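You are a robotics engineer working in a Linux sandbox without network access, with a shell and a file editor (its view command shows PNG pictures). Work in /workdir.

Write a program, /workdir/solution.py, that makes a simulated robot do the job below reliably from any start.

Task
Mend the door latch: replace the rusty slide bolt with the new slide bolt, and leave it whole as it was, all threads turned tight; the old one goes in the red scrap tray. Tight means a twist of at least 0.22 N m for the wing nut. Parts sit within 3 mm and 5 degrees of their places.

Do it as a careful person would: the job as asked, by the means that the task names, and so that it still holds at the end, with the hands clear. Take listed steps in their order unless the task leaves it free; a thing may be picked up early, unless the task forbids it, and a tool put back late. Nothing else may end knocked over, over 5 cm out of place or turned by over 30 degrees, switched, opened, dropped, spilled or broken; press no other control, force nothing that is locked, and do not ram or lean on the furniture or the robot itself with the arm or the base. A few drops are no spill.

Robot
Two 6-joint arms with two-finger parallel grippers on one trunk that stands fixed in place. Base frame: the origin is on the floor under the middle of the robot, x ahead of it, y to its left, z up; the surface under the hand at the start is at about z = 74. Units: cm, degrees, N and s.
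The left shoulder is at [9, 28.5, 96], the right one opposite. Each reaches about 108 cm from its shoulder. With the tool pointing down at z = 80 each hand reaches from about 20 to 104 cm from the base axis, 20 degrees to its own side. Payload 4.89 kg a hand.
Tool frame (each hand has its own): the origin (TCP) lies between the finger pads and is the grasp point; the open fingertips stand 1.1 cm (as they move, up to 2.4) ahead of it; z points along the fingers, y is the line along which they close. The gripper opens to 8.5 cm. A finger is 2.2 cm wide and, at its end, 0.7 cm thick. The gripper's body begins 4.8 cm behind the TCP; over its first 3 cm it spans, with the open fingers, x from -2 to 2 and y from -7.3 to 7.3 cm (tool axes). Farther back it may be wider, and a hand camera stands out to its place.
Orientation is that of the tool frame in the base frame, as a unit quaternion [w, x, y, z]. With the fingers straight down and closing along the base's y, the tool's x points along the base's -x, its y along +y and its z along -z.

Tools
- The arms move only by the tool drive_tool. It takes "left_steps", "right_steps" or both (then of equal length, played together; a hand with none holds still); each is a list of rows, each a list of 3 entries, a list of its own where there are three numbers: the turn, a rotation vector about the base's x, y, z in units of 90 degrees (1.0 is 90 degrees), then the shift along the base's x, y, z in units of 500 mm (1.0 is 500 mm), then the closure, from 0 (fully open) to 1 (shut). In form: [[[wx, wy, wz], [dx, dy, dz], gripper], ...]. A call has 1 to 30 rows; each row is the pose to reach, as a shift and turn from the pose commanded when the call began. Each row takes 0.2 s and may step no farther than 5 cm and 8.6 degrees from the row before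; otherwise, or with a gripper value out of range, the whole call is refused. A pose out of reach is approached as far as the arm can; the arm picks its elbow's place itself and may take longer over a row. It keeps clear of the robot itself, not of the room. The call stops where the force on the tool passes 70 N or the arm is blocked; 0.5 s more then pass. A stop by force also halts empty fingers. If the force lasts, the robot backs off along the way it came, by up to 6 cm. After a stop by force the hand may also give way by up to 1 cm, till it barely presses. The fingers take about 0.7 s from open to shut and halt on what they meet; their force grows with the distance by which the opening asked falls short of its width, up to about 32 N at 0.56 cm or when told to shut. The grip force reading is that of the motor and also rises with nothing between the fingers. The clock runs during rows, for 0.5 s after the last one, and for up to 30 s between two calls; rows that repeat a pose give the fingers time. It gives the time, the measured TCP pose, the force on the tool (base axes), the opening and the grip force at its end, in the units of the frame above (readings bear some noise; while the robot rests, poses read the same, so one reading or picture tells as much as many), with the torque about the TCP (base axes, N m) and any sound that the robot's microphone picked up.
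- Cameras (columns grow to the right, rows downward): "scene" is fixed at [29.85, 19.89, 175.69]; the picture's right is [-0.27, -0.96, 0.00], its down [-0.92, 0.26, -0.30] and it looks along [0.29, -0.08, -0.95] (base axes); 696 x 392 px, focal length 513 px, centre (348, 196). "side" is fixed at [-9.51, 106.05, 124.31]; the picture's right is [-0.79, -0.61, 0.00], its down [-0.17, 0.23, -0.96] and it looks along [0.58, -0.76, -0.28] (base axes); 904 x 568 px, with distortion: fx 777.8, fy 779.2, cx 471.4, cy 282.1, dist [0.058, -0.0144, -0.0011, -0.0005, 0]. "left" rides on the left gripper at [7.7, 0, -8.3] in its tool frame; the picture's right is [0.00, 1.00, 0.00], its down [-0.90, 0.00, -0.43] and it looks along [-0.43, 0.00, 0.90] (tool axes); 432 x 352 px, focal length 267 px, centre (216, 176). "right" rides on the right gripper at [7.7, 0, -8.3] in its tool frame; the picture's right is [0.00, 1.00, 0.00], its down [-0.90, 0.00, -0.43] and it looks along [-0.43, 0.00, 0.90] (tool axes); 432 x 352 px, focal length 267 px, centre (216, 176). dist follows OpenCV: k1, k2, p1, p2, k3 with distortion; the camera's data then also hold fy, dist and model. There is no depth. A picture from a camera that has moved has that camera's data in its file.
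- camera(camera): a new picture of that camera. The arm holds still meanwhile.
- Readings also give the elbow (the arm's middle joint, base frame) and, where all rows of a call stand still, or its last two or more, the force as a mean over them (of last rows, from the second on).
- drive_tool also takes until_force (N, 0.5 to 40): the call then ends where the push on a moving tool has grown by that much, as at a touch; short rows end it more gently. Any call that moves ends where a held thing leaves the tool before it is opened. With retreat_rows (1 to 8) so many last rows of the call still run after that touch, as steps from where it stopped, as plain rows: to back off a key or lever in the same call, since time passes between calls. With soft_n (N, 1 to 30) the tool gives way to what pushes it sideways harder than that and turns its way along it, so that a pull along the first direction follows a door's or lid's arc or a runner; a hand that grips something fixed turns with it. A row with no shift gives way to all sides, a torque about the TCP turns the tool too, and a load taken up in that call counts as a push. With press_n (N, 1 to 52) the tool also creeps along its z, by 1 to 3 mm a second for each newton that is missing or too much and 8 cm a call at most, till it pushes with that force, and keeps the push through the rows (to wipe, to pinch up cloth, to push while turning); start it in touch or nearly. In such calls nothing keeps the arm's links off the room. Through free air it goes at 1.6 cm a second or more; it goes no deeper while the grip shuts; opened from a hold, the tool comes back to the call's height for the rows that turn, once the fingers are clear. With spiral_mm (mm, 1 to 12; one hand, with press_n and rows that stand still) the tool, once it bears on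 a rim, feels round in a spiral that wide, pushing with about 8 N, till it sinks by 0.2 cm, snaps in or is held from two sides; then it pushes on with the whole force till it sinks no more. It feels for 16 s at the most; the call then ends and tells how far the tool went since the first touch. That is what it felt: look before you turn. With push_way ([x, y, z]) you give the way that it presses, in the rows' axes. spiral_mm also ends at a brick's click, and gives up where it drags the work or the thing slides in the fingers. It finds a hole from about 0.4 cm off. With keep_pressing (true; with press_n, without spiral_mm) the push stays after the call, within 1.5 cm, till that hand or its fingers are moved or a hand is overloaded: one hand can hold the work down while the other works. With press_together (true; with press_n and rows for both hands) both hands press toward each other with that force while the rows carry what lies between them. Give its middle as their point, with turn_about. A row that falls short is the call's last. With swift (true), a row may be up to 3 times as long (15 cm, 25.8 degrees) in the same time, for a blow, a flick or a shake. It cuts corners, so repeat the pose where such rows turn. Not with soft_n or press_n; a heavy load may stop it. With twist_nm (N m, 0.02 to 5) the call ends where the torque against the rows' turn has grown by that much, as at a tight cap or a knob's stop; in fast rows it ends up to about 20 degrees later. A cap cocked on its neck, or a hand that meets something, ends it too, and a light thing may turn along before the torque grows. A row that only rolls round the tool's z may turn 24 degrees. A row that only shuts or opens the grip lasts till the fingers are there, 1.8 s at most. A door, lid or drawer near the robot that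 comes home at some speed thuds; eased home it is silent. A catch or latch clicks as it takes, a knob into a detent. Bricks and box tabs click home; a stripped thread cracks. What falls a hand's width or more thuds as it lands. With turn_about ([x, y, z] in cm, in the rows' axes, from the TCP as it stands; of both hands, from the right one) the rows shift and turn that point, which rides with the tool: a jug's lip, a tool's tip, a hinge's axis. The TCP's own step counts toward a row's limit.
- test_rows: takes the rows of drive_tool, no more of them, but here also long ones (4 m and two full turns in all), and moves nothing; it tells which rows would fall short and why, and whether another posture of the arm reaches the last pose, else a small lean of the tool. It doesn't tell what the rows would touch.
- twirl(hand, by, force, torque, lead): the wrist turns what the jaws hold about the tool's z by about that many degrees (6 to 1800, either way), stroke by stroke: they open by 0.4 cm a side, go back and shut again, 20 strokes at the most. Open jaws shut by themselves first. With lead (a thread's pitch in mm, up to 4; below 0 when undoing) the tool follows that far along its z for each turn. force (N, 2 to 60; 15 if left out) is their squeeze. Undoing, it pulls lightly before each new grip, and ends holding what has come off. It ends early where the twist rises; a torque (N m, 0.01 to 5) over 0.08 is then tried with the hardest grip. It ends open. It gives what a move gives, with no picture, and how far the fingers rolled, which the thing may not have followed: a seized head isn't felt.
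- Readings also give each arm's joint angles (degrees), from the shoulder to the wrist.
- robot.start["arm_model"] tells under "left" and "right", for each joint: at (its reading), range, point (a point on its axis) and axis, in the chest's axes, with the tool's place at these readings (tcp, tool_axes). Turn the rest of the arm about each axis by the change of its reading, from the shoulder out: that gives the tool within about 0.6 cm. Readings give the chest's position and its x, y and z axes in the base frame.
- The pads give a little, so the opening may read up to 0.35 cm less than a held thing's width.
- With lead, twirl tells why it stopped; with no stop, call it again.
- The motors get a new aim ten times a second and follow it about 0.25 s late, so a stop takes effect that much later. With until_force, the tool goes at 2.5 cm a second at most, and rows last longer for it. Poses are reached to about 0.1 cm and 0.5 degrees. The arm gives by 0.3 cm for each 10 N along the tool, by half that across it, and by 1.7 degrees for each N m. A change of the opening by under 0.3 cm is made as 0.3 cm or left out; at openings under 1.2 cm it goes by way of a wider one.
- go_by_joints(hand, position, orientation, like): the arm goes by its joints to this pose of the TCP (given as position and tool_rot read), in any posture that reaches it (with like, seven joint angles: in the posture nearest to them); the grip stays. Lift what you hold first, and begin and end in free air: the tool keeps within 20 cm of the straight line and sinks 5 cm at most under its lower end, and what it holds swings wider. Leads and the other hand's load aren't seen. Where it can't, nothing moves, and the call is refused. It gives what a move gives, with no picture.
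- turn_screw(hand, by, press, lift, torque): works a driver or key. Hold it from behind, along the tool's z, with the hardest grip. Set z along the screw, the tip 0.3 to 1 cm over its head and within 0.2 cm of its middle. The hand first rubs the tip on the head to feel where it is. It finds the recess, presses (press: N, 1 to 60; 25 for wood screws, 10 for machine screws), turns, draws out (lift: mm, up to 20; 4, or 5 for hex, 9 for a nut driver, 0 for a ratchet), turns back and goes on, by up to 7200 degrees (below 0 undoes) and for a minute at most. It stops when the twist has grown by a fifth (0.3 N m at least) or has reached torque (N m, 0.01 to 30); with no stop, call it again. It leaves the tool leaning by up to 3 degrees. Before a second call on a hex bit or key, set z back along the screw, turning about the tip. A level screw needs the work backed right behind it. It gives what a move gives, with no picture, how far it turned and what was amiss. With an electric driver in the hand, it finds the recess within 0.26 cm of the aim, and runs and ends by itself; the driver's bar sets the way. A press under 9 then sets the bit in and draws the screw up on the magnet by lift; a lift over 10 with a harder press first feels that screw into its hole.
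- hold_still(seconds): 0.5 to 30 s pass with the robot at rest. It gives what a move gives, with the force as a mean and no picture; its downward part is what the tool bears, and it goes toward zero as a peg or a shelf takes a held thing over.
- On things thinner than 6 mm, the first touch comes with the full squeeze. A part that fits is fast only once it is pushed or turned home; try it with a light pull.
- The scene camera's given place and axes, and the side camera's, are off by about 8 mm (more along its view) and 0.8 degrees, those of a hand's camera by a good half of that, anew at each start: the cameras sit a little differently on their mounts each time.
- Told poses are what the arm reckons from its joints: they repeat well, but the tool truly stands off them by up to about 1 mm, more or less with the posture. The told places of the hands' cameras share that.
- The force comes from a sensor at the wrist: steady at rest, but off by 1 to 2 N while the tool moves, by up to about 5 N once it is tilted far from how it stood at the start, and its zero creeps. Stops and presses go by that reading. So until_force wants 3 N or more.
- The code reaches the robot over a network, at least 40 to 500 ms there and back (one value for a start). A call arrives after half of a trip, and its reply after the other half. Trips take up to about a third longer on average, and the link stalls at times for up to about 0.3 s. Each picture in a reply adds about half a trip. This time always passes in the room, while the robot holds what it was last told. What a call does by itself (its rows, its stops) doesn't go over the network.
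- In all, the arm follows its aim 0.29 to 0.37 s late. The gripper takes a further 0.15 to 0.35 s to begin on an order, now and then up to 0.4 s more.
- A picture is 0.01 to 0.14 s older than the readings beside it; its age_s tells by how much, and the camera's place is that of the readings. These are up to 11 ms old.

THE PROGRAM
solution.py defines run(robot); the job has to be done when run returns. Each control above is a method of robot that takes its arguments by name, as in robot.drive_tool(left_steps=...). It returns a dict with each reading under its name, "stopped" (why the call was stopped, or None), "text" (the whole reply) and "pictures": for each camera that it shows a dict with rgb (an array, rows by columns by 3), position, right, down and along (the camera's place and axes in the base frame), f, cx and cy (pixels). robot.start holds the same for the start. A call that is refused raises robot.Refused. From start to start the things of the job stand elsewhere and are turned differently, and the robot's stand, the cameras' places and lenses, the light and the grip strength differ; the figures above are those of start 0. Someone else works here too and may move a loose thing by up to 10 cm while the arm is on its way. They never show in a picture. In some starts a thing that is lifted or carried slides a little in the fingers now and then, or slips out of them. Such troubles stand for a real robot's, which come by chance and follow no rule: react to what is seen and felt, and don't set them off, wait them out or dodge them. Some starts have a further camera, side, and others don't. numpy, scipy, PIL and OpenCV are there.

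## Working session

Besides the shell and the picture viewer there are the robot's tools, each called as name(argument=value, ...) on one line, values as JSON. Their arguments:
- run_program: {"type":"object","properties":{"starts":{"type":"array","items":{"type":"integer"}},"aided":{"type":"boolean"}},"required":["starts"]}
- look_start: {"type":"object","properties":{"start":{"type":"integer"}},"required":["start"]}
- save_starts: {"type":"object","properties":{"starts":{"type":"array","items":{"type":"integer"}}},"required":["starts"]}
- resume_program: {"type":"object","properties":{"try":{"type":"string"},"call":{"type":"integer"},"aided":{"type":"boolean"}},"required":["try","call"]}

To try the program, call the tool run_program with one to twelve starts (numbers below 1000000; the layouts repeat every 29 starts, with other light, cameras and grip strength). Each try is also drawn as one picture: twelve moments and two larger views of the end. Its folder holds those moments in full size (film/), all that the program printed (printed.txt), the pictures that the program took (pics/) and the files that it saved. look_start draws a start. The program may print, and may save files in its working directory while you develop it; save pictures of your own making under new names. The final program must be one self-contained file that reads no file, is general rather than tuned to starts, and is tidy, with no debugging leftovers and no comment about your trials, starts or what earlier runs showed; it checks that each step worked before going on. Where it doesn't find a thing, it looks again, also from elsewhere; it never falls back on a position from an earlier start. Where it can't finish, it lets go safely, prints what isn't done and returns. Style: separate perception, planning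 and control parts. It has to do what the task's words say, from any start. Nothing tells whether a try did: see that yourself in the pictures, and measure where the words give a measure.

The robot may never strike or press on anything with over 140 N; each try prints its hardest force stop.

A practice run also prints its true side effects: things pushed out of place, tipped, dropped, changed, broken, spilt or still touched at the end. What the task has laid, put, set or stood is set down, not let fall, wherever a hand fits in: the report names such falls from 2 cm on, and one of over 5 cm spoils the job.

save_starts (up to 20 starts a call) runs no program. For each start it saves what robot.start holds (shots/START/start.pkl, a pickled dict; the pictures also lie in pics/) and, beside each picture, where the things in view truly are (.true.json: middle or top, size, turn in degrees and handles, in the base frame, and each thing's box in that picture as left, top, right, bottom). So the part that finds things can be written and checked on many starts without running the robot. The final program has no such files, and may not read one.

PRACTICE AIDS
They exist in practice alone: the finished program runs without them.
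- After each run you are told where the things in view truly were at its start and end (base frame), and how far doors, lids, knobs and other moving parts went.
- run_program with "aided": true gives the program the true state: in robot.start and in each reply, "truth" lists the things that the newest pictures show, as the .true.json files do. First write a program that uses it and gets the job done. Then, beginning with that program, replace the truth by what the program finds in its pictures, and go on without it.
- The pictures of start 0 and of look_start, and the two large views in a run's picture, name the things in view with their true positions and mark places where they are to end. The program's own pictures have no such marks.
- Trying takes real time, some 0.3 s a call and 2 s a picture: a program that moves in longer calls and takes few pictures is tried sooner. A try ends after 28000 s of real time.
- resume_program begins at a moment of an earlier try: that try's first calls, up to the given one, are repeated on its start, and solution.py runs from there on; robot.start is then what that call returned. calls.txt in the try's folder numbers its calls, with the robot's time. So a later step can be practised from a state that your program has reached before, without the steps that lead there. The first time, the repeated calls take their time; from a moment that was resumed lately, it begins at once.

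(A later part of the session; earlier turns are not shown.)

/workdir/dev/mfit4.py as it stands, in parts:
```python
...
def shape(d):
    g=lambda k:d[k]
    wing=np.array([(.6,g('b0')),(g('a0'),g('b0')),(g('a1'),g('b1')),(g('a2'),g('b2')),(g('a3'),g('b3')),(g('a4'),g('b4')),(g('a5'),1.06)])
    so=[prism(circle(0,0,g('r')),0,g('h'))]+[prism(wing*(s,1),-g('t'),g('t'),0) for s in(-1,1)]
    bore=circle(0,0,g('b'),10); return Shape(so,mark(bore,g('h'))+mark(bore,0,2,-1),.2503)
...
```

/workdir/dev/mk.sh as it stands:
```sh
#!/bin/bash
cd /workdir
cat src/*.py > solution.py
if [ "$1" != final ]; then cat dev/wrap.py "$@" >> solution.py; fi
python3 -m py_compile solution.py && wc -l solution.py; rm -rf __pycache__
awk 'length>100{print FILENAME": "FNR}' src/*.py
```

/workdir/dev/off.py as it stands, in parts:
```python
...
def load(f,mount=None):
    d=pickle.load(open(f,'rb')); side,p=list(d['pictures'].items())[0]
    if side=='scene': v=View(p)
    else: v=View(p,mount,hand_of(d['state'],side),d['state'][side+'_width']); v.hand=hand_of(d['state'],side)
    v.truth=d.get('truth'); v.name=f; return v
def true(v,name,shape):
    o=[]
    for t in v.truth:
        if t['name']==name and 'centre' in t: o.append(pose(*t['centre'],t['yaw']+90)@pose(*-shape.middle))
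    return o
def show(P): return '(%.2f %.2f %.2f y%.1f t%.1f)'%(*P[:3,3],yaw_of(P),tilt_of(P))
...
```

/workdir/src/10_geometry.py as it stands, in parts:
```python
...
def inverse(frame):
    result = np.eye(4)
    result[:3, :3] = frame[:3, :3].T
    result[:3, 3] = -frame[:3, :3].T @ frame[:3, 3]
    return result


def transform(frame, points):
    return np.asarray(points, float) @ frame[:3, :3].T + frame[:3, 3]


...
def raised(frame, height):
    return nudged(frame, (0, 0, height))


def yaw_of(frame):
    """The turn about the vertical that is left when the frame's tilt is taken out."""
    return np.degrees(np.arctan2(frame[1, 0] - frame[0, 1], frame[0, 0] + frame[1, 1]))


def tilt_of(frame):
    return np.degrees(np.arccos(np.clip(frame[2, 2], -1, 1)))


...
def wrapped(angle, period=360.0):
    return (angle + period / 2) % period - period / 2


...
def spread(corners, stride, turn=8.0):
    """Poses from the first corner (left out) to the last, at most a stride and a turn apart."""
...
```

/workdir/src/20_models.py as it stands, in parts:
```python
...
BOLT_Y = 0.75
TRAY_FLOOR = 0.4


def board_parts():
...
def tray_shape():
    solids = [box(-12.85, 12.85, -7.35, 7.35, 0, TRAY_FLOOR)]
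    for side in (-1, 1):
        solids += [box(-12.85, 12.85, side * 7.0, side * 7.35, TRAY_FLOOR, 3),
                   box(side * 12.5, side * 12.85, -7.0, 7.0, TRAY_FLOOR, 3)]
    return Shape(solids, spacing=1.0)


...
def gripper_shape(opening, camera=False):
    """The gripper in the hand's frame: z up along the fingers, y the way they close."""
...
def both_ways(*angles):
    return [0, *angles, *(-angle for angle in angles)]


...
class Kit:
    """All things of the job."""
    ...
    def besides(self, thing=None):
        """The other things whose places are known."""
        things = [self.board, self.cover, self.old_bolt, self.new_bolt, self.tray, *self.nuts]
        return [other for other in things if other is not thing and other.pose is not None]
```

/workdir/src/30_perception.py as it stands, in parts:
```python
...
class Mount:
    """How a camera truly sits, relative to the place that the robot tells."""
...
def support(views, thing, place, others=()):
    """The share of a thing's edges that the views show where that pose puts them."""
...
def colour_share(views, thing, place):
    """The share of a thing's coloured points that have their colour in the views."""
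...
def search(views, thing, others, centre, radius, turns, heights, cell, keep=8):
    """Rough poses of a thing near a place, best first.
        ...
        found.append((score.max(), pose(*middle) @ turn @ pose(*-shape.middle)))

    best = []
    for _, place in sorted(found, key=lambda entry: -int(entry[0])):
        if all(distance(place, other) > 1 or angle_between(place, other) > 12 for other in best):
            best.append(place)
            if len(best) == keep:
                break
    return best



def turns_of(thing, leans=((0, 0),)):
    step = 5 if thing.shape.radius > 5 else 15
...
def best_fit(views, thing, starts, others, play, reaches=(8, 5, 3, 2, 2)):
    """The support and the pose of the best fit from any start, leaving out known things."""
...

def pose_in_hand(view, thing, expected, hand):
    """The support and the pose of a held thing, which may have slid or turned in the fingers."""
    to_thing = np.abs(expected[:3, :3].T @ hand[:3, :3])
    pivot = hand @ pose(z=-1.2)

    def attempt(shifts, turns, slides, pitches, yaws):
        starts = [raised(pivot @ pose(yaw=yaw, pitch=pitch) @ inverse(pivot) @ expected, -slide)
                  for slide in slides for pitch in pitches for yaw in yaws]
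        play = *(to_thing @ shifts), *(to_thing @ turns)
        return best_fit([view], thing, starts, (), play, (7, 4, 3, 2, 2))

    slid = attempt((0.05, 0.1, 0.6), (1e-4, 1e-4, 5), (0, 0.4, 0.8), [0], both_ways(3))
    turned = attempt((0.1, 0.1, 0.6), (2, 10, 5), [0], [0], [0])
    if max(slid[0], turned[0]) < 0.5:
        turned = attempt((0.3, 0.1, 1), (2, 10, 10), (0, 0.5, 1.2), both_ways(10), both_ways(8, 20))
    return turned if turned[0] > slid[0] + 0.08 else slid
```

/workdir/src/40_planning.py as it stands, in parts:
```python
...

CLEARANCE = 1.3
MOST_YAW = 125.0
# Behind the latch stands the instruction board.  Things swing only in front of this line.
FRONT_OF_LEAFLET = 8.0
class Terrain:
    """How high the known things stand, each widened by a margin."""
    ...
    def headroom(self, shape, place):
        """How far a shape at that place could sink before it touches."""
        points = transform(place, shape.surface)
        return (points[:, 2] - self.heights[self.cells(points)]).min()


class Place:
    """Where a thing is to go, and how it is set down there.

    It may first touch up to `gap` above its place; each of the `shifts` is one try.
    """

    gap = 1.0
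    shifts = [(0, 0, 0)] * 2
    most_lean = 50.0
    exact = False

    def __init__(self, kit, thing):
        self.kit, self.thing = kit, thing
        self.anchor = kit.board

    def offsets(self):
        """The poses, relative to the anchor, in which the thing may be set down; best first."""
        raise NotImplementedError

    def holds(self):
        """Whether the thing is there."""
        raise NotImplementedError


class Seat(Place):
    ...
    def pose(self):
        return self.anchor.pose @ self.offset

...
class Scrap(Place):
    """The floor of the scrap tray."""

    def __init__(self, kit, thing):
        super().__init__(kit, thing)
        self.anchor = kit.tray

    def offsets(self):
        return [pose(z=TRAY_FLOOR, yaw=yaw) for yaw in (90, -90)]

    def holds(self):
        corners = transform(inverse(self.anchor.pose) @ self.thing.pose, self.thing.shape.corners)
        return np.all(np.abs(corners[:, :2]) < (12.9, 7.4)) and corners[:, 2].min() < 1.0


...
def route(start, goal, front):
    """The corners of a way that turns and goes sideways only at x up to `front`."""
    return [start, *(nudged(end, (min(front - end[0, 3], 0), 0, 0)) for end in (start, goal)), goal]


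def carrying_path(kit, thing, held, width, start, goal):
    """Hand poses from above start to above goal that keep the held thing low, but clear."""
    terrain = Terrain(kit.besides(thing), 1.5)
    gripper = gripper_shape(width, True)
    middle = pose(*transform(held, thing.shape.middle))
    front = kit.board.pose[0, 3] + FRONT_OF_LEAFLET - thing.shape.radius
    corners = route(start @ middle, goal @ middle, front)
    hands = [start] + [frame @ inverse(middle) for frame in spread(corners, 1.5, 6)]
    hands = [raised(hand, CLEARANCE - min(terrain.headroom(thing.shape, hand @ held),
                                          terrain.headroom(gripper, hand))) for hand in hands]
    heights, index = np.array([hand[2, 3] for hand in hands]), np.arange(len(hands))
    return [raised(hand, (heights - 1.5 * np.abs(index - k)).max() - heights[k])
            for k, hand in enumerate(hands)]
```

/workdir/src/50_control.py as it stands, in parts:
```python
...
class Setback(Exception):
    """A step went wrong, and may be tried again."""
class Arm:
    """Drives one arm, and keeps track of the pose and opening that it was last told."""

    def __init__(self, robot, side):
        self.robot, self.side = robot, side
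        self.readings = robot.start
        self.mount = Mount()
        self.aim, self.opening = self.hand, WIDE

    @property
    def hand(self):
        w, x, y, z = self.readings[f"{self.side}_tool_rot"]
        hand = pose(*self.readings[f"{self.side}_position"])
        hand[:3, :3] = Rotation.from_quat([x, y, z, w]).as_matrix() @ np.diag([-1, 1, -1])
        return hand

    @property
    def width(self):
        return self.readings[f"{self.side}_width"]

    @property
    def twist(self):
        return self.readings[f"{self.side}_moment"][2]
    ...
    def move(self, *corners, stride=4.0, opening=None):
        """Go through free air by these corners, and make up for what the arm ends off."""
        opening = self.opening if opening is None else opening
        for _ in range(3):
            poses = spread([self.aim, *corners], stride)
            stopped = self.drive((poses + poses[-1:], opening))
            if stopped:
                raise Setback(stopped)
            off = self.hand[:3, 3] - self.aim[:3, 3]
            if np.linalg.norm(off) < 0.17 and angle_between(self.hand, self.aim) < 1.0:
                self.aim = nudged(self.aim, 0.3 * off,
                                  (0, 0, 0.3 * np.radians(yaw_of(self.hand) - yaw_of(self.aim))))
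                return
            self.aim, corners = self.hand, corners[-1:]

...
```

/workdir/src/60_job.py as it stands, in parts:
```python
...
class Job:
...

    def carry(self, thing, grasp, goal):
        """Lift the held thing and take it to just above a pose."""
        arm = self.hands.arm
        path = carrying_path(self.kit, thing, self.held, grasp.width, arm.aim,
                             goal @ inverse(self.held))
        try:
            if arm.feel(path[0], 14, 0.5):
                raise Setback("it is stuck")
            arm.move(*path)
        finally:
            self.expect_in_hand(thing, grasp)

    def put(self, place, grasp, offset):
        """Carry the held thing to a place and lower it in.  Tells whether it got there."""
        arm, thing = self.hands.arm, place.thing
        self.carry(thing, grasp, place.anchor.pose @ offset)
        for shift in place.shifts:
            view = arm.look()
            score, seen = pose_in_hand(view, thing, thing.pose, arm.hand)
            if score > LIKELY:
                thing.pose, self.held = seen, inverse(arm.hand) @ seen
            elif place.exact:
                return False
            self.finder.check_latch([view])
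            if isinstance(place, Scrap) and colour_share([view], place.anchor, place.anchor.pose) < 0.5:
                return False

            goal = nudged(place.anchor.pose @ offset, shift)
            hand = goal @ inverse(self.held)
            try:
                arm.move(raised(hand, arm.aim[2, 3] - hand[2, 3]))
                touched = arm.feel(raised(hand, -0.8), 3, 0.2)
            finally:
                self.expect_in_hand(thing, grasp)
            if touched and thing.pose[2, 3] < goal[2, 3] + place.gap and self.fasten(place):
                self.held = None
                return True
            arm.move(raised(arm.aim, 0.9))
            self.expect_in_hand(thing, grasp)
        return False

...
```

```bash
cd /workdir; awk '/=== cover Seat/{f=1} f{print} /=== wing nut Stud/{exit}' runs/012_start0/log.txt | grep -v "pic \|best_fit" | cut -c1-190
```

```text
[311 563] bring === cover Seat done cpu 0.5
[314 567]      l move<travel 11  (69.51 10.92 88.07 y74.8 t0.2) w8.52 F [ 0.7 -0.1  0.8] M [-0.04  0.09  0.01]  
[317 570]      l move<travel 11  (69.59 10.86 88.11 y-0.1 t0.2) w8.52 F [0.8 0.  0.5] M [-0.04  0.09  0.  ]  
[318 570] recognise new bolt (69.55 10.90 76.60 y-0.1 t0.0) cpu 2.8
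[318 570] locate new bolt (69.55 10.90 76.60 y-0.1 t0.0) err [0.05 0.1  0.  ] yaw -0.1 truetilt 0.0 cpu 2.9
[321 577]      l move<travel 11  (55.48 -3.78 87.98 y74.3 t0.3) w8.52 F [0.8 0.3 0.7] M [-0.06  0.09  0.01]  
[324 580]      l move<travel 11  (55.48 -3.80 88.00 y-0.6 t0.1) w8.52 F [0.8 0.4 0.4] M [-0.09  0.09  0.01]  
[325 580] recognise wing nut (55.48 -3.77 74.00 y-0.7 t0.0) cpu 0.0
[325 580] locate wing nut (55.48 -3.77 74.00 y-0.7 t0.0) err [-0.02  0.13 -0.04] yaw -0.7 truetilt 0.0 cpu 0.1
[327 580] plan Stud wing nut -> ('(0.00 0.00 2.72 y90.0 t0.0)', '(-4.40 0.00 4.50 y0.0 t0.0)') cpu 0.0
[328 585]      l move<travel 15  (55.50 -3.81 80.66 y89.1 t0.1) w3.20 F [0.9 0.1 0.3] M [-0.03  0.11  0.04]  
[330 587]      l move<pick 2  (55.53 -3.73 79.80 y89.1 t0.2) w3.20 F [0.5 0.1 0.5] M [-0.05  0.06  0.04]  
[331 589]      l feel<pick 8 {'until_force': 5} (55.49 -3.76 76.78 y89.6 t0.1) w3.20 F [1.  0.4 1.1] M [-0.07  0.13  0.02]  
[332 591]      l set_opening<pick 3  (55.49 -3.76 76.78 y89.6 t0.1) w1.68 F [0.9 0.2 1.2] M [-0.05  0.11  0.02]  
[333 591] pick wing nut held (-0.02 -0.05 -2.78 y-90.7 t0.1) err [ 0.05  0.13 -0.04] yaw -1.1 truetilt 0.0 cpu 0.1
[334 593]      l feel<carry 3 {'until_force': 14} (55.49 -3.79 78.08 y89.6 t0.1) w1.68 F [ 0.5 -0.1 -0.4] M [-0.02  0.06  0.01]  
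[335 596]      l move<carry 13  (65.02 10.12 83.11 y90.6 t0.3) w1.68 F [0.7 0.2 0.4] M [-0.06  0.07  0.01]  
[336 596] pose_in_hand wing nut 0.74 (65.04 10.10 80.35 y-0.2 t0.3) expected (65.08 10.09 80.33 y-0.0 t0.3) err [0.04 0.11 0.01] yaw -1.2 truetilt 0.0 cpu 0.0
[337 598]      l move<put 2  (65.09 10.09 83.11 y91.1 t0.3) w1.68 F [0.8 0.1 0.1] M [-0.06  0.08  0.02]  
[338 601]      l feel<put 14 {'until_force': 3} (65.05 10.08 81.24 y91.1 t0.1) w1.68 F [0.6 0.  0.7] M [-0.02  0.06  0.02] stopped in row 12 (left hand): the force on the tool changed 
[339 607]      l start<fasten 25 {'twist_nm': 0.3} (65.07 9.93 81.16 y-89.9 t0.3) w1.68 F [ 0.5 -2.5  1.3] M [-0.07  0.1   0.07]  
[340 608]      l feel<on_thread 4 {'until_force': 4} (65.07 9.93 81.16 y-90.0 t0.3) w1.68 F [1.4 0.2 0.4] M [-0.08  0.1   0.04] stopped in row 4 (left hand): the force on the tool changed  
[341 610]      l on_thread<start 1  (65.07 9.93 81.16 y-90.0 t0.3) w1.68 F [ 0.3 -2.5  0.8] M [-0.07  0.05  0.02]  
[341 610] on_thread True h4.44 cpu 0.0
[341 610] start True h4.44 cpu 0.0
[342 614]      l grip_again<do_up 12  (65.07 10.03 81.19 y90.3 t0.3) w1.68 F [ 1.  -0.8  1.1] M [-0.09  0.09  0.02]  
[343 617]      l turn<do_up 8 {'twist_nm': 0.2} (65.07 10.01 81.14 y-89.8 t0.3) w1.68 F [ 0.5 -0.3 -0.1] M [0.01 0.1  0.04]  
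[344 622]      l grip_again<do_up 12  (65.06 10.02 81.09 y90.2 t0.1) w1.68 F [1.  0.2 1. ] M [-0.05  0.11  0.03]  
[345 625]      l turn<do_up 8 {'twist_nm': 0.2} (65.07 10.03 81.01 y-90.0 t0.1) w1.68 F [ 1.7  0.4 -1.7] M [-0.11  0.14  0.01]  
[346 631]      l grip_again<do_up 12  (65.08 10.03 81.16 y89.8 t0.1) w1.68 F [0.7 0.  2.7] M [0.02 0.22 0.01]  
[347 633]      l turn<do_up 8 {'twist_nm': 0.2} (65.08 9.99 81.10 y-90.2 t0.2) w1.68 F [ 0.4 -0.2  3. ] M [0.   0.11 0.05]  
[348 638]      l grip_again<do_up 12  (65.07 10.03 81.00 y90.2 t0.3) w1.68 F [-0.2  0.6  0.5] M [-0.13  0.13  0.07]  
[349 640]      l turn<do_up 8 {'twist_nm': 0.2} (65.07 9.98 80.95 y-90.0 t0.2) w1.68 F [ 0.1 -2.6  0.7] M [-0.05  0.11  0.07]  
[350 645]      l grip_again<do_up 12  (65.08 10.00 80.90 y90.2 t0.4) w1.68 F [-0.4  0.5  0.8] M [-0.08  0.13  0.06]  
[351 648]      l turn<do_up 8 {'twist_nm': 0.2} (65.06 10.00 80.84 y-89.8 t0.3) w1.68 F [ 1.4  0.  -1.7] M [-0.06  0.11  0.02]  
[352 654]      l grip_again<do_up 12  (65.06 10.00 80.97 y90.2 t0.0) w1.68 F [-1.  -1.9  2.5] M [-0.12  0.14  0.03]  
[353 657]      l turn<do_up 8 {'twist_nm': 0.2} (65.06 10.03 80.90 y-89.8 t0.2) w1.68 F [0.6 0.3 3.4] M [-0.07  0.09  0.05]  
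[354 662]      l grip_again<do_up 12  (65.07 10.03 80.84 y90.2 t0.2) w1.68 F [0.6 0.4 0.7] M [-0.06  0.15  0.02]  
[355 664]      l turn<do_up 8 {'twist_nm': 0.2} (65.06 10.00 80.80 y-89.9 t0.1) w1.68 F [0.8 0.  0.8] M [-0.03  0.11  0.06]  
[356 669]      l grip_again<do_up 12  (65.08 10.07 80.73 y90.2 t0.1) w1.68 F [-0.5  0.4  0.7] M [-0.11  0.17  0.01]  
[357 671]      l turn<do_up 8 {'twist_nm': 0.2} (65.06 9.99 80.64 y-90.2 t0.1) w1.68 F [ 0.8 -3.   0.5] M [-0.12  0.12  0.06]  
[358 676]      l grip_again<do_up 12  (65.07 10.06 80.64 y90.2 t0.1) w1.68 F [0.2 0.3 0.1] M [-0.1   0.12  0.03]  
[359 679]      l turn<do_up 8 {'twist_nm': 0.2} (65.07 9.96 80.58 y-90.2 t0.1) w1.68 F [ 0.6 -3.   0.6] M [-0.13  0.14  0.05]  
[360 683]      l grip_again<do_up 12  (65.09 10.05 80.63 y90.3 t0.3) w1.68 F [-0.7  0.2  0.4] M [-0.08  0.15  0.02]  
[361 689]      l turn<do_up 23 {'twist_nm': 0.2} (65.06 9.99 80.53 y-89.9 t0.3) w1.68 F [ 0.8 -2.5  0.8] M [-0.1   0.05  0.05]  
[362 694]      l grip_again<do_up 12  (65.06 10.04 80.61 y90.2 t0.2) w1.68 F [-1.   0.4  0.5] M [-0.05  0.14  0.04]  
[363 699]      l turn<do_up 23 {'twist_nm': 0.2} (65.07 9.99 80.52 y-90.1 t0.2) w1.68 F [ 0.6 -2.9  0.5] M [0.   0.11 0.11]  
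[364 704]      l grip_again<do_up 12  (65.07 10.04 80.49 y90.1 t0.3) w1.68 F [-0.6  0.5  0.6] M [-0.09  0.15  0.03]  
[365 706]      l turn<do_up 23 {'twist_nm': 0.2} (65.10 10.03 80.48 y51.2 t0.1) w1.60 F [0.6 0.6 0.4] M [-0.11  0.07 -0.18] stopped in row 7 (left hand): the torque grew by the amount  
[366 707]      l turn<tighten 1  (65.10 10.04 80.48 y49.2 t0.1) w1.56 F [0.3 0.2 0.5] M [-0.04  0.04  0.15]  
[367 708]      l turn<tighten 1  (65.10 10.04 80.48 y46.3 t0.1) w1.60 F [ 0.  -0.3  0.4] M [-0.03 -0.03  0.28]  
[368 709]      l turn<tighten 1  (65.10 10.03 80.48 y43.4 t0.1) w1.60 F [ 0.8 -0.3  0.4] M [-0.02  0.14  0.32]  
[369 710]      l turn<tighten 1  (65.09 10.02 80.48 y40.2 t0.1) w1.60 F [ 0.4 -0.4  0.5] M [-0.06  0.06  0.38]  
[370 711]      l turn<tighten 1  (65.08 10.01 80.48 y37.6 t0.1) w1.63 F [0.3 0.2 0.6] M [-0.23  0.07  0.46]  
[371 713]      l set_opening<tighten 3  (65.08 10.01 80.48 y37.1 t0.1) w1.63 F [1.  0.1 0.7] M [0.11 0.08 0.24]  
[372 714]      l turn<tighten 1  (65.08 10.01 80.48 y34.7 t0.1) w1.63 F [0.8 0.6 0.3] M [-0.03  0.1   0.47]  
[373 715]      l set_opening<tighten 3  (65.08 10.01 80.48 y34.2 t0.0) w1.63 F [0.5 1.  1.2] M [-0.01  0.13  0.3 ]  
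[374 716]      l turn<tighten 1  (65.08 10.01 80.48 y31.5 t0.0) w1.63 F [ 0.5 -0.5  0. ] M [-0.11  0.09  0.48]  
[375 718]      l set_opening<tighten 3  (65.08 10.01 80.48 y31.1 t0.0) w1.63 F [0.1 1.4 1.9] M [-0.23  0.11  0.37]  
[376 719]      l turn<tighten 1  (65.08 10.01 80.48 y28.8 t0.0) w1.63 F [ 0.5 -0.7  0.7] M [-0.12  0.17  0.58]  
[377 720]      l set_opening<tighten 3  (65.07 10.01 80.48 y28.4 t0.2) w1.63 F [0.5 0.6 0.4] M [-0.38  0.18  0.41]  
[378 722]      l set_opening<tighten 3  (65.07 10.01 80.48 y28.4 t0.2) w1.63 F [-0.2  0.1  1.8] M [-0.26  0.17  0.29]  
[379 723]      l turn<tighten 1  (65.07 10.01 80.48 y25.8 t0.2) w1.63 F [-0.1  0.1  1.8] M [0.18 0.06 0.55]  
[380 724]      l set_opening<tighten 3  (65.07 10.01 80.47 y25.4 t0.2) w1.63 F [ 0.2 -1.   1. ] M [-0.03  0.1   0.31]  
[381 725]      l turn<tighten 1  (65.07 10.01 80.47 y23.0 t0.0) w1.63 F [ 1.  -0.6  0.5] M [-0.29  0.16  0.66]  
[382 726]      l set_opening<tighten 3  (65.07 10.01 80.47 y22.6 t0.2) w1.63 F [ 0.8 -0.3  0.5] M [ 0.15 -0.02  0.44]  
[383 728]      l set_opening<tighten 3  (65.07 10.01 80.47 y22.5 t0.2) w1.63 F [1.6 1.1 0.6] M [-0.22  0.12  0.49]  
[383 728] tighten True h3.73 cpu 0.1
[383 728] do_up True h3.73 cpu 0.4
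[383 728] put wing nut True (65.08 10.06 77.73 y-68.7 t0.0) cpu 0.5
[384 730]      l set_opening<let_go 3  (65.07 10.00 80.48 y21.9 t0.1) w3.16 F [1.  0.2 0.6] M [-0.07  0.11  0.02]  
[385 731]      l let_go<bring 3  (65.11 10.00 84.47 y21.9 t0.0) w3.16 F [0.9 0.5 0.5] M [-0.1   0.1   0.03]  
[388 733]      l move<travel 2  (65.06 10.01 87.97 y21.9 t0.0) w3.16 F [1.2 0.  0. ] M [-0.03  0.15  0.04]  
[389 735]      l move<travel 3  (65.06 10.11 88.07 y6.7 t0.1) w8.52 F [0.9 0.1 0.1] M [-0.04  0.11  0.01]  
[392 738]      l move<travel 11  (65.15 10.07 87.99 y-68.2 t0.1) w8.52 F [0.8 0.4 0.7] M [-0.08  0.11  0.02]  
[393 738] recognise wing nut (65.07 10.11 77.72 y142.3 t0.0) cpu 0.5
[396 744]      l move<travel 15  (65.13 10.06 88.00 y37.3 t0.1) w8.52 F [0.5 0.2 0.3] M [-0.06  0.06  0.03]  
[399 747]      l move<travel 11  (65.11 10.05 88.00 y-37.8 t0.1) w8.52 F [0.9 0.3 0.7] M [-0.08  0.11  0.03]  
[400 747] recognise wing nut (65.08 10.10 77.72 y142.0 t0.0) cpu 0.0
[400 747] locate wing nut (65.08 10.10 77.72 y142.0 t0.0) err [-0.02  0.1  -0.02] yaw -0.0 truetilt 0.0 cpu 0.7
[400 747] bring === wing nut Stud done cpu 1.4
```

```bash
cd /workdir; python3 - <<'E'
def sub(p,a,b):
    s=open(p).read(); assert s.count(a)==1,(p,a,s.count(a)); open(p,'w').write(s.replace(a,b))
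P='src/40_planning.py'
sub(P,"CLEARANCE = 1.3\n","# A held thing can slide this far before it leaves the fingers; it is carried that much higher.\nMOST_SLIDE = 2.4\n")
sub(P,'''    It may first touch up to `gap` above its place; each of the `shifts` is one try.
    """

    gap = 1.0
''','''    It may first touch up to `gap` above its place; each of the `shifts` is one try.
    A `rim` round the place stands that much higher.
    """

    gap = MOST_SLIDE - 0.2
    rim = 0.0
''')
sub(P,'''    """The floor of the scrap tray."""
''','''    """The floor of the scrap tray."""

    rim = TRAY_RIM - TRAY_FLOOR
''')
s=open(P).read()
s=s[:s.index("def carrying_path")]+'''def carrying_path(place, held, width, start, goal):
    """Hand poses from above start to above goal that keep the held thing low, but clear."""
    kit, thing = place.kit, place.thing
    terrain = Terrain(kit.besides(thing), 1.5)
    gripper = gripper_shape(width, True)
    middle = pose(*transform(held, thing.shape.middle))
    front = kit.board.pose[0, 3] + FRONT_OF_LEAFLET - thing.shape.radius
    corners = route(start @ middle, goal @ middle, front)
    hands = [start] + [frame @ inverse(middle) for frame in spread(corners, 1.5, 6)]
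    heights = np.array([hand[2, 3] + max(MOST_SLIDE - terrain.headroom(thing.shape, hand @ held),
                                         1.0 - terrain.headroom(gripper, hand)) for hand in hands])
    heights[-1] = max(heights[-1], goal[2, 3] + place.rim + MOST_SLIDE)
    heights = np.minimum(np.maximum.accumulate(heights), np.maximum.accumulate(heights[::-1])[::-1])
    index = np.arange(len(hands))
    return [raised(hand, (heights - 1.5 * np.abs(index - k)).max() - hand[2, 3])
            for k, hand in enumerate(hands)]
'''
open(P,'w').write(s)
M='src/20_models.py'
sub(M,"TRAY_FLOOR = 0.4\n","TRAY_FLOOR = 0.4\nTRAY_RIM = 3.0\n")
sub(M,"side * 7.35, TRAY_FLOOR, 3)","side * 7.35, TRAY_FLOOR, TRAY_RIM)")
sub(M,"7.0, TRAY_FLOOR, 3)]","7.0, TRAY_FLOOR, TRAY_RIM)]")
J='src/60_job.py'
sub(J,'''    def carry(self, thing, grasp, goal):
        """Lift the held thing and take it to just above a pose."""
        arm = self.hands.arm
        path = carrying_path(self.kit, thing, self.held, grasp.width, arm.aim,
                             goal @ inverse(self.held))
''','''    def carry(self, place, grasp, offset):
        """Lift the held thing and take it to just above its place."""
        arm, thing = self.hands.arm, place.thing
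        goal = place.anchor.pose @ offset @ inverse(self.held)
        path = carrying_path(place, self.held, grasp.width, arm.aim, goal)
''')
sub(J,"self.carry(thing, grasp, place.anchor.pose @ offset)","self.carry(place, grasp, offset)")
sub(J,"""            if isinstance(place, Scrap) and colour_share([view], place.anchor, place.anchor.pose) < 0.5:
""","""            tray = self.kit.tray
            if place.anchor is tray and colour_share([view], tray, tray.pose) < 0.5:
""")
C='src/50_control.py'
sub(C,'''    @property
    def twist(self):''','''    @property
    def force(self):
        return np.array(self.readings[f"{self.side}_ft_force"])

    @property
    def twist(self):''')
sub(C,'''            if stopped:
                raise Setback(stopped)
''','''            if stopped or np.linalg.norm(self.force) > 15:
                raise Setback(stopped or "the hand met something on its way")
''')
R='src/30_perception.py'
s=open(R).read()
s=s[:s.index("def pose_in_hand")]+'''def pose_in_hand(view, thing, expected, hand):
    """The support and the pose of a held thing, which may have slid or turned in the fingers."""
    to_thing = np.abs(expected[:3, :3].T @ hand[:3, :3])
    pivot = hand @ pose(z=-1.2)

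    def attempt(shifts, turns, *choices):
        starts = [pivot @ pose(x, 0, -slide, yaw, pitch) @ inverse(pivot) @ expected
                  for x, slide, yaw, pitch in itertools.product(*choices)]
        play = *(to_thing @ shifts), *(to_thing @ turns)
        return best_fit([view], thing, starts, (), play, (7, 4, 3, 2, 2))

    slides = 0.4 * np.arange(6)
    slid = attempt((0.05, 0.1, 0.6), (1e-4, 1e-4, 5), [0], slides, both_ways(3), [0])
    turned = attempt((0.1, 0.1, 0.6), (2, 10, 5), [0], slides[::2], [0], [0])
    if max(slid[0], turned[0]) < 0.55:
        turned = attempt((0.3, 0.1, 1), (2, 10, 10), both_ways(0.5, 1), slides[::2],
                         both_ways(12), both_ways(8, 20))
    return turned if turned[0] > slid[0] + 0.08 else slid
'''
s=s.replace("    return best\n\n\n\ndef turns_of","    return best\n\n\ndef turns_of")
open(R,'w').write(s)
E
cat > dev/o2.py <<'E'
# offline helpers for runs made with dev/wrap.py
exec(open('dev/off.py').read())
exec(open('src/40_planning.py').read())
NAMES = {"wing nut": "wing nut", "cover": "latch cover", "rusty bolt": "rusty slide bolt", "new bolt": "new slide bolt", "scrap tray": "red scrap tray"}
def L(run,n):
    f=glob.glob(f'runs/{run}/{n:03d}_*.pkl')[0]; d=pickle.load(open(f,'rb')); m=Mount()
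    if d['mount'] is not None: m.error=d['mount']
    v=load(f,m); v.d=d; kit=Kit()
    for k,p in d['kit'].items(): getattr(kit,k).pose=p
    for nut,p in zip(kit.nuts,d['nuts']): nut.pose=p
    v.kit=kit; return v
def vs(v,thing,P):
    ts=[t for t in v.truth if t['name']==NAMES[thing.name] and 'centre' in t]
    if P is None or not ts: return 'none'
    mid=transform(P,thing.shape.middle); t=min(ts,key=lambda t:np.linalg.norm(mid-t['centre']))
    return 'err %s yaw %.1f tilt %.1f/%.1f'%(mid-t['centre'],wrapped(yaw_of(P)-t['yaw']-90,thing.period),tilt_of(P),t['tilt'])
E
cat > /tmp/t.py <<'E'
exec(open('dev/o2.py').read())
for n in (46,47):
    v=L('012_start10',n); th=v.kit.old_bolt; t=time.time()
    sc,P=pose_in_hand(v,th,th.pose,v.hand); print(sc,show(P),vs(v,th,P),time.time()-t)
    T=true(v,'rusty slide bolt',th.shape)[0]; print(show(T),support([v],th,T))
    print('tray',support([v],v.kit.tray,v.kit.tray.pose,[th]),colour_share([v],v.kit.tray,v.kit.tray.pose))
E
python3 /tmp/t.py
```

```text
0.47755301971707176 (69.43 -32.43 75.52 y89.7 t1.1) err [-0.04 -0.06  0.02] yaw -0.3 tilt 1.1/1.0 0.8855302333831787
(69.50 -32.40 75.50 y90.0 t0.0) 0.37385133848952345
tray 0.3653047283335403 1.0
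0.5395606618361841 (69.42 -32.44 75.38 y90.4 t0.2) err [-0.07 -0.03  0.08] yaw 0.4 tilt 0.2/0.0 0.8753418922424316
(69.50 -32.40 75.30 y90.0 t0.0) 0.3498191074545437
tray 0.36193903285005213 1.0
```

```bash
cd /workdir; dev/mk.sh; cat > dev/sm.py <<'E'
import sys,glob,re
# compact summary of the logs of one run
for d in sorted(glob.glob(f'runs/{sys.argv[1]}_start*'),key=lambda d:int(d.split('start')[1])):
    print('==',d)
    for l in open(d+'/log.txt'):
        l=l.strip(); show=False
        if ' raised ' in l and not re.search(r'\] (bring|locate) raised',l): show=True
        if 'REFUSED' in l or 'Traceback' in l or 'left the tool' in l: show=True
        if re.search(r'\] (put .* False|start False|do_up False|tighten False|measure_latch False|recognise .* None|plan .* None)',l): show=True
        m=re.search(r'pose_in_hand (.*?) (\d\.\d\d) \((.*?)\) expected \((.*?)\)(?: err \[(.*?)\] yaw (\S+))?',l)
        if m:
            a,b=[[float(x.strip('yt')) for x in m[k].split()] for k in (3,4)]
            e=[float(x) for x in m[5].split()] if m[5] else [0,0,0]
            if float(m[2])<.45 or b[2]-a[2]>.3 or max(map(abs,e))>.3 or a[4]>2:
                print('   ',l[:l.index(']')+1],'inhand',m[1],m[2],'slid %.2f dxy %.2f %.2f tilt %.1f'%(b[2]-a[2],a[0]-b[0],a[1]-b[1],a[4]),'err',e,m[6])
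        m=re.search(r'\] locate (.*?) \(.* t(\S+)\) err \[(.*?)\] yaw (\S+) truetilt (\S+)',l)
        if m:
            e=[float(x) for x in m[3].split()]
            if 'tray' in m[1]: e=e[:2]
            if max(map(abs,e))>.3 or abs(float(m[4]))>3 or float(m[5])>2 or float(m[2])>2: show=True
        if show: print('   ',re.sub(r' cpu.*','',l)[:170])
E
python3 dev/sm.py 012
```

```text
1623 solution.py
== runs/012_start0
== runs/012_start5
    [46 72] locate scrap tray (75.20 -37.28 74.04 y178.6 t3.4) err [-0.38  0.17  0.03] yaw -1.4 truetilt 0.0
    [298 583] inhand cover 0.50 slid 0.68 dxy -0.02 0.03 tilt 0.1 err [-0.09, 0.13, 0.07] 1.0
    [302 591] inhand cover 0.60 slid 0.61 dxy -0.01 -0.03 tilt 0.1 err [-0.07, 0.05, -0.03] 0.5
== runs/012_start10
    [243 507] inhand rusty bolt 0.30 slid 1.38 dxy -0.02 0.04 tilt 0.0 err [0.93, -0.05, 0.32] -0.1
    [247 513] inhand rusty bolt 0.31 slid 1.47 dxy 0.00 -0.02 tilt 0.1 err [0.96, -0.05, 0.27] 0.4
    [250 520] put rusty bolt False (70.47 -32.45 77.03 y90.3 t0.1)
    [254 529] put raised Setback('stopped in row 2 (right hand): the force on the tool passed its limit at 70 N (the readings are from after the stop); the commanded pose is 
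    [265 545] recognise scrap tray None
    [271 554] recognise scrap tray None
    [277 564] recognise scrap tray None
    [304 604] locate rusty bolt (42.29 -30.01 76.08 y-7.5 t11.9) err [-0.07 -0.05  0.03] yaw 0.5 truetilt 12.0
    [315 627] inhand rusty bolt 0.68 slid 0.60 dxy -0.09 -0.06 tilt 0.2 err [0.03, -0.03, 0.09] 0.0
```

run_program(starts=[100,102,103,106,108,109,111,113,115,118,120,123], aided=true)

```text
start 100: the program ran to its end; ended at 604 s after 388 calls; force stops 0; side effects: none; picture: runs/013_start100/film.png
truly, at the start (base frame, cm): new slide bolt middle [62.1, 26.6, 76.0], turned 144.0 degrees; latch cover middle [69.5, -5.0, 78.7], turned -90.0 degrees; wing nut middle [65.1, -5.0, 78.8], turned -90.0 degrees; wing nut middle [73.9, -5.0, 78.8], turned -90.0 degrees; rusty slide bolt middle [69.5, -4.2, 78.6], turned -90.0 degrees; red scrap tray top [70.5, -32.5, 74.4], turned -90.0 degrees; leaflet middle [92.0, 6.3, 87.3], turned -81.0 degrees; red scrap tray middle [70.5, -32.5, 75.5], turned -90.0 degrees
truly, at the end (base frame, cm): new slide bolt middle [62.1, 26.6, 76.0], turned 144.0 degrees; latch cover middle [50.5, -5.0, 75.3], turned -90.0 degrees; wing nut middle [55.5, -19.0, 75.1], turned 90.0 degrees; wing nut middle [48.6, -19.9, 75.1], turned -89.0 degrees; rusty slide bolt middle [70.4, -32.3, 76.4], turned 0.0 degrees; red scrap tray top [70.5, -32.5, 74.4], turned -90.0 degrees
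new bolt: it is no longer where it was
new bolt: it is no longer where it was
new bolt: there is no way to grip it
new bolt: it is no longer where it was
new bolt: it is no longer where it was
new bolt: it is no longer where it was
new bolt: it is no longer where it was
Stopped: the new bolt did not get to its place.  Not done: fitting the new bolt and the cover; tightening the wing nuts; checking the latch.
calls 388 clock 603.8 pics 78

start 102: the program ran to its end; ended at 780 s after 519 calls; force stops 0; side effects: none; picture: runs/013_start102/film.png
truly, at the start (base frame, cm): new slide bolt middle [46.7, 9.2, 76.0], turned -40.0 degrees; latch cover middle [74.5, -10.0, 78.7], turned -90.0 degrees; wing nut middle [70.1, -10.0, 78.8], turned -90.0 degrees; wing nut middle [78.9, -10.0, 78.8], turned -90.0 degrees; rusty slide bolt middle [74.5, -9.2, 78.6], turned -90.0 degrees; red scrap tray top [75.5, -37.5, 74.4], turned -90.0 degrees; red scrap tray middle [75.5, -37.5, 75.5], turned -90.0 degrees
truly, at the end (base frame, cm): new slide bolt middle [46.7, 9.2, 76.0], turned -40.0 degrees; latch cover middle [55.5, -10.0, 75.3], turned -90.0 degrees; wing nut middle [60.6, -24.0, 75.1], turned -90.0 degrees; wing nut middle [53.6, -25.0, 75.1], turned -90.0 degrees; rusty slide bolt middle [75.6, -37.4, 76.4], turned -180.0 degrees; red scrap tray top [75.5, -37.5, 74.4], turned -90.0 degrees
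new bolt: there is no way to grip it
new bolt: it is no longer where it was
new bolt: it is no longer where it was
new bolt: there is no way to grip it
new bolt: there is no way to grip it
new bolt: it is no longer where it was
new bolt: there is no way to grip it
Stopped: the new bolt did not get to its place.  Not done: fitting the new bolt and the cover; tightening the wing nuts; checking the latch.
calls 519 clock 779.6 pics 95

start 103: the program ran to its end; ended at 635 s after 439 calls; force stops 0; side effects: none; picture: runs/013_start103/film.png
truly, at the start (base frame, cm): new slide bolt middle [69.7, 28.2, 76.0], turned 94.0 degrees; latch cover middle [79.5, 0.0, 78.7], turned -90.0 degrees; wing nut middle [75.1, 0.0, 78.8], turned -90.0 degrees; wing nut middle [83.9, 0.0, 78.8], turned -90.0 degrees; rusty slide bolt middle [79.5, 0.8, 78.6], turned -90.0 degrees; red scrap tray top [80.5, -27.5, 74.4], turned -90.0 degrees; red scrap tray middle [80.5, -27.5, 75.5], turned -90.0 degrees
truly, at the end (base frame, cm): new slide bolt middle [69.7, 28.2, 76.0], turned 94.0 degrees; latch cover middle [60.6, 0.0, 75.3], turned -91.0 degrees; wing nut middle [65.5, -13.9, 75.1], turned 91.0 degrees; wing nut middle [58.5, -15.0, 75.1], turned 91.0 degrees; rusty slide bolt middle [80.6, -27.5, 76.4], turned 0.0 degrees; red scrap tray top [80.5, -27.5, 74.4], turned -90.0 degrees
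new bolt: there is no way to grip it
new bolt: there is no way to grip it
new bolt: there is no way to grip it
new bolt: there is no way to grip it
new bolt: there is no way to grip it
new bolt: there is no way to grip it
new bolt: there is no way to grip it
Stopped: the new bolt did not get to its place.  Not done: fitting the new bolt and the cover; tightening the wing nuts; checking the latch.
calls 439 clock 635.1 pics 84

start 106: the program ran to its end; ended at 989 s after 512 calls; force stops 0; side effects: none; picture: runs/013_start106/film.png
truly, at the start (base frame, cm): new slide bolt middle [90.7, 35.3, 76.0], turned -41.0 degrees; latch cover middle [74.5, 5.0, 78.7], turned -90.0 degrees; wing nut middle [70.1, 5.0, 78.8], turned -90.0 degrees; wing nut middle [78.9, 5.0, 78.8], turned -90.0 degrees; rusty slide bolt middle [74.5, 5.8, 78.6], turned -90.0 degrees; red scrap tray top [75.5, -22.5, 74.4], turned -90.0 degrees; red scrap tray middle [75.5, -22.5, 75.5], turned -90.0 degrees
truly, at the end (base frame, cm): new slide bolt middle [74.6, 5.7, 78.6], turned -90.0 degrees; latch cover middle [74.5, 5.0, 78.7], turned -90.0 degrees; wing nut middle [70.1, 5.0, 78.8], turned 176.0 degrees; wing nut middle [78.9, 5.0, 78.8], turned 176.0 degrees; rusty slide bolt middle [75.4, -22.4, 76.4], turned 0.0 degrees; red scrap tray top [75.5, -22.5, 74.4], turned -90.0 degrees
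The latch is mended.
calls 512 clock 989.0 pics 88

start 108: the program ran to its end; ended at 887 s after 503 calls; force stops 0; side effects: none; picture: runs/013_start108/film.png
truly, at the start (base frame, cm): new slide bolt middle [37.0, 25.8, 76.0], turned -24.0 degrees; latch cover middle [64.5, 10.0, 78.7], turned -90.0 degrees; wing nut middle [60.1, 10.0, 78.8], turned -90.0 degrees; wing nut middle [68.9, 10.0, 78.8], turned -90.0 degrees; rusty slide bolt middle [64.5, 10.8, 78.6], turned -90.0 degrees; red scrap tray top [65.5, -17.5, 74.4], turned -90.0 degrees; red scrap tray middle [65.5, -17.5, 75.5], turned -90.0 degrees; leaflet middle [87.0, 15.6, 87.3], turned -80.0 degrees
truly, at the end (base frame, cm): new slide bolt middle [64.6, 10.7, 78.6], turned -90.0 degrees; latch cover middle [64.5, 10.0, 78.7], turned -90.0 degrees; wing nut middle [60.1, 10.0, 78.8], turned 177.0 degrees; wing nut middle [68.9, 10.0, 78.8], turned -125.0 degrees; rusty slide bolt middle [65.7, -17.4, 76.4], turned 0.0 degrees; red scrap tray top [65.5, -17.5, 74.4], turned -90.0 degrees
The latch is mended.
calls 503 clock 887.3 pics 90

start 109: the program ran to its end; ended at 1003 s after 547 calls; force stops 0; side effects: none; picture: runs/013_start109/film.png
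truly, at the start (base frame, cm): new slide bolt middle [73.2, 24.5, 76.0], turned 176.0 degrees; latch cover middle [64.5, -5.0, 78.7], turned -90.0 degrees; wing nut middle [60.1, -5.0, 78.8], turned -90.0 degrees; wing nut middle [68.9, -5.0, 78.8], turned -90.0 degrees; rusty slide bolt middle [64.5, -4.2, 78.6], turned -90.0 degrees; red scrap tray top [65.5, -32.5, 74.4], turned -90.0 degrees; red scrap tray middle [65.5, -32.5, 75.5], turned -90.0 degrees; leaflet middle [90.6, -7.2, 87.3], turned -89.0 degrees
truly, at the end (base frame, cm): new slide bolt middle [64.5, -4.2, 78.6], turned -90.0 degrees; latch cover middle [64.5, -4.9, 78.7], turned -90.0 degrees; wing nut middle [60.1, -5.0, 78.8], turned -3.0 degrees; wing nut middle [68.9, -5.0, 78.8], turned 55.0 degrees; rusty slide bolt middle [65.5, -32.4, 76.4], turned 0.0 degrees; red scrap tray top [65.5, -32.5, 74.4], turned -90.0 degrees; red scrap tray middle [65.5, -32.5, 75.5], turned -90.0 degrees
new bolt: it slipped out of the fingers
wing nut: it is no longer where it was
The latch is mended.
calls 547 clock 1003.4 pics 99

start 111: the program ran to its end; ended at 295 s after 175 calls; force stops 0; side effects: none; picture: runs/013_start111/film.png
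truly, at the start (base frame, cm): new slide bolt middle [55.9, 21.3, 76.0], turned 38.0 degrees; latch cover middle [74.5, 0.0, 78.7], turned -90.0 degrees; wing nut middle [70.1, 0.0, 78.8], turned -90.0 degrees; wing nut middle [78.9, 0.0, 78.8], turned -90.0 degrees; rusty slide bolt middle [74.5, 0.8, 78.6], turned -90.0 degrees; red scrap tray top [75.5, -27.5, 74.4], turned -90.0 degrees; red scrap tray middle [75.5, -27.5, 75.5], turned -90.0 degrees; leaflet middle [96.9, 6.2, 87.3], turned -78.0 degrees
truly, at the end (base frame, cm): new slide bolt middle [55.9, 21.3, 76.0], turned 38.0 degrees; latch cover middle [74.5, 0.0, 78.8], turned -90.0 degrees; wing nut middle [68.7, -2.3, 78.2], turned -28.0 degrees; wing nut middle [78.9, 0.0, 78.8], turned -90.0 degrees; rusty slide bolt middle [74.5, 0.8, 78.6], turned -90.0 degrees; red scrap tray top [75.5, -27.5, 74.4], turned -90.0 degrees
wing nut: it slipped out of the fingers
wing nut: there is no way to grip it
wing nut: there is no way to grip it
wing nut: there is no way to grip it
wing nut: there is no way to grip it
wing nut: there is no way to grip it
wing nut: there is no way to grip it
Stopped: the wing nut did not get to its place.  Not done: taking off the wing nuts; taking off the cover; putting the rusty bolt in the tray; fitting the new bolt and the cover; tightening the wing nuts; checking the latch.
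calls 175 clock 294.8 pics 37

start 113: the program ran to its end; ended at 1132 s after 613 calls; force stops 0; side effects: none; picture: runs/013_start113/film.png
truly, at the start (base frame, cm): new slide bolt middle [62.9, 37.9, 76.0], turned -137.0 degrees; latch cover middle [69.5, 10.0, 78.7], turned -90.0 degrees; wing nut middle [65.1, 10.0, 78.8], turned -90.0 degrees; wing nut middle [73.9, 10.0, 78.8], turned -90.0 degrees; rusty slide bolt middle [69.5, 10.8, 78.6], turned -90.0 degrees; red scrap tray top [70.5, -17.5, 74.4], turned -90.0 degrees; red scrap tray middle [70.5, -17.5, 75.5], turned -90.0 degrees; leaflet middle [95.8, 11.1, 87.3], turned -90.0 degrees
truly, at the end (base frame, cm): new slide bolt middle [69.5, 10.8, 78.6], turned -90.0 degrees; latch cover middle [69.4, 10.1, 78.7], turned -90.0 degrees; wing nut middle [65.1, 10.0, 78.8], turned -142.0 degrees; wing nut middle [73.9, 10.0, 78.8], turned 38.0 degrees; rusty slide bolt middle [70.5, -17.6, 76.4], turned -180.0 degrees; red scrap tray top [70.5, -17.5, 74.4], turned -90.0 degrees
wing nut: there is no room to set it down
new bolt: it is no longer where it was
The latch is mended.
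calls 613 clock 1131.9 pics 105

start 115: the program ran to its end; ended at 1038 s after 512 calls; force stops 0; side effects: none; picture: runs/013_start115/film.png
truly, at the start (base frame, cm): new slide bolt middle [48.5, 12.9, 76.0], turned -138.0 degrees; latch cover middle [64.5, -5.0, 78.7], turned -90.0 degrees; wing nut middle [60.1, -5.0, 78.8], turned -90.0 degrees; wing nut middle [68.9, -5.0, 78.8], turned -90.0 degrees; rusty slide bolt middle [64.5, -4.2, 78.6], turned -90.0 degrees; red scrap tray top [65.5, -32.5, 74.4], turned -90.0 degrees; leaflet middle [91.5, 2.2, 87.3], turned -93.0 degrees; red scrap tray middle [65.5, -32.5, 75.5], turned -90.0 degrees
truly, at the end (base frame, cm): new slide bolt middle [64.5, -4.4, 78.6], turned -90.0 degrees; latch cover middle [64.5, -5.0, 78.7], turned -90.0 degrees; wing nut middle [60.1, -5.0, 78.8], turned 52.0 degrees; wing nut middle [68.9, -5.0, 78.8], turned 38.0 degrees; rusty slide bolt middle [65.6, -32.4, 76.4], turned 0.0 degrees; red scrap tray top [65.5, -32.5, 74.4], turned -90.0 degrees; red scrap tray middle [65.5, -32.5, 75.5], turned -90.0 degrees
The latch is mended.
calls 512 clock 1038.1 pics 88

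start 118: the program ran to its end; ended at 776 s after 451 calls; force stops 0; side effects: none; picture: runs/013_start118/film.png
truly, at the start (base frame, cm): new slide bolt middle [43.0, 23.5, 76.0], turned 92.0 degrees; latch cover middle [69.5, 10.0, 78.7], turned -90.0 degrees; wing nut middle [65.1, 10.0, 78.8], turned -90.0 degrees; wing nut middle [73.9, 10.0, 78.8], turned -90.0 degrees; rusty slide bolt middle [69.5, 10.8, 78.6], turned -90.0 degrees; red scrap tray top [70.5, -17.5, 74.4], turned -90.0 degrees; red scrap tray middle [70.5, -17.5, 75.5], turned -90.0 degrees
truly, at the end (base frame, cm): new slide bolt middle [42.7, 23.5, 76.0], turned 90.0 degrees; latch cover middle [50.4, 10.0, 75.3], turned -90.0 degrees; wing nut middle [55.6, -3.9, 75.1], turned 89.0 degrees; wing nut middle [48.6, -5.0, 75.1], turned 90.0 degrees; rusty slide bolt middle [70.6, -17.5, 76.4], turned -180.0 degrees; red scrap tray top [70.5, -17.5, 74.4], turned -90.0 degrees
new bolt: the fingers met something on their way down
new bolt: the fingers met something on their way down
new bolt: the fingers met something on their way down
new bolt: the fingers met something on their way down
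new bolt: the fingers met something on their way down
new bolt: the fingers met something on their way down
new bolt: the fingers met something on their way down
Stopped: the new bolt did not get to its place.  Not done: fitting the new bolt and the cover; tightening the wing nuts; checking the latch.
calls 451 clock 775.8 pics 91

start 120: the program ran to its end; ended at 969 s after 517 calls; force stops 0; side effects: none; picture: runs/013_start120/film.png
truly, at the start (base frame, cm): new slide bolt middle [48.4, 9.7, 76.0], turned 111.0 degrees; latch cover middle [69.5, -5.0, 78.7], turned -90.0 degrees; wing nut middle [65.1, -5.0, 78.8], turned -90.0 degrees; wing nut middle [73.9, -5.0, 78.8], turned -90.0 degrees; rusty slide bolt middle [69.5, -4.2, 78.6], turned -90.0 degrees; red scrap tray top [70.5, -32.5, 74.4], turned -90.0 degrees; leaflet middle [90.4, 2.5, 87.3], turned -90.0 degrees; red scrap tray middle [70.5, -32.5, 75.5], turned -90.0 degrees
truly, at the end (base frame, cm): new slide bolt middle [69.5, -4.3, 78.6], turned -90.0 degrees; latch cover middle [69.5, -5.0, 78.7], turned -90.0 degrees; wing nut middle [65.1, -5.0, 78.8], turned 180.0 degrees; wing nut middle [73.9, -5.0, 78.8], turned -2.0 degrees; rusty slide bolt middle [70.5, -32.5, 76.4], turned 0.0 degrees; red scrap tray top [70.5, -32.5, 74.4], turned -90.0 degrees
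The latch is mended.
calls 517 clock 969.0 pics 93

start 123: the program ran to its end; ended at 1242 s after 686 calls; force stops 0; side effects: none; picture: runs/013_start123/film.png
truly, at the start (base frame, cm): new slide bolt middle [60.8, 23.3, 76.0], turned -167.0 degrees; latch cover middle [69.5, 5.0, 78.7], turned -90.0 degrees; wing nut middle [65.1, 5.0, 78.8], turned -90.0 degrees; wing nut middle [73.9, 5.0, 78.8], turned -90.0 degrees; rusty slide bolt middle [69.5, 5.8, 78.6], turned -90.0 degrees; red scrap tray top [70.5, -22.5, 74.4], turned -90.0 degrees; red scrap tray middle [70.5, -22.5, 75.5], turned -90.0 degrees
truly, at the end (base frame, cm): new slide bolt middle [69.5, 5.8, 78.6], turned -90.0 degrees; latch cover middle [69.5, 5.0, 78.7], turned -90.0 degrees; wing nut middle [65.1, 5.0, 78.8], turned 178.0 degrees; wing nut middle [73.9, 5.0, 78.8], turned -3.0 degrees; rusty slide bolt middle [70.4, -22.3, 76.4], turned 0.0 degrees; red scrap tray top [70.5, -22.5, 74.4], turned -90.0 degrees
wing nut: it slipped out of the fingers
wing nut: it slipped out of the fingers
wing nut: it slipped out of the fingers
wing nut: it slipped out of the fingers
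wing nut: the wing nut is not between the fingers
The latch is mended.
calls 686 clock 1242.3 pics 119
```

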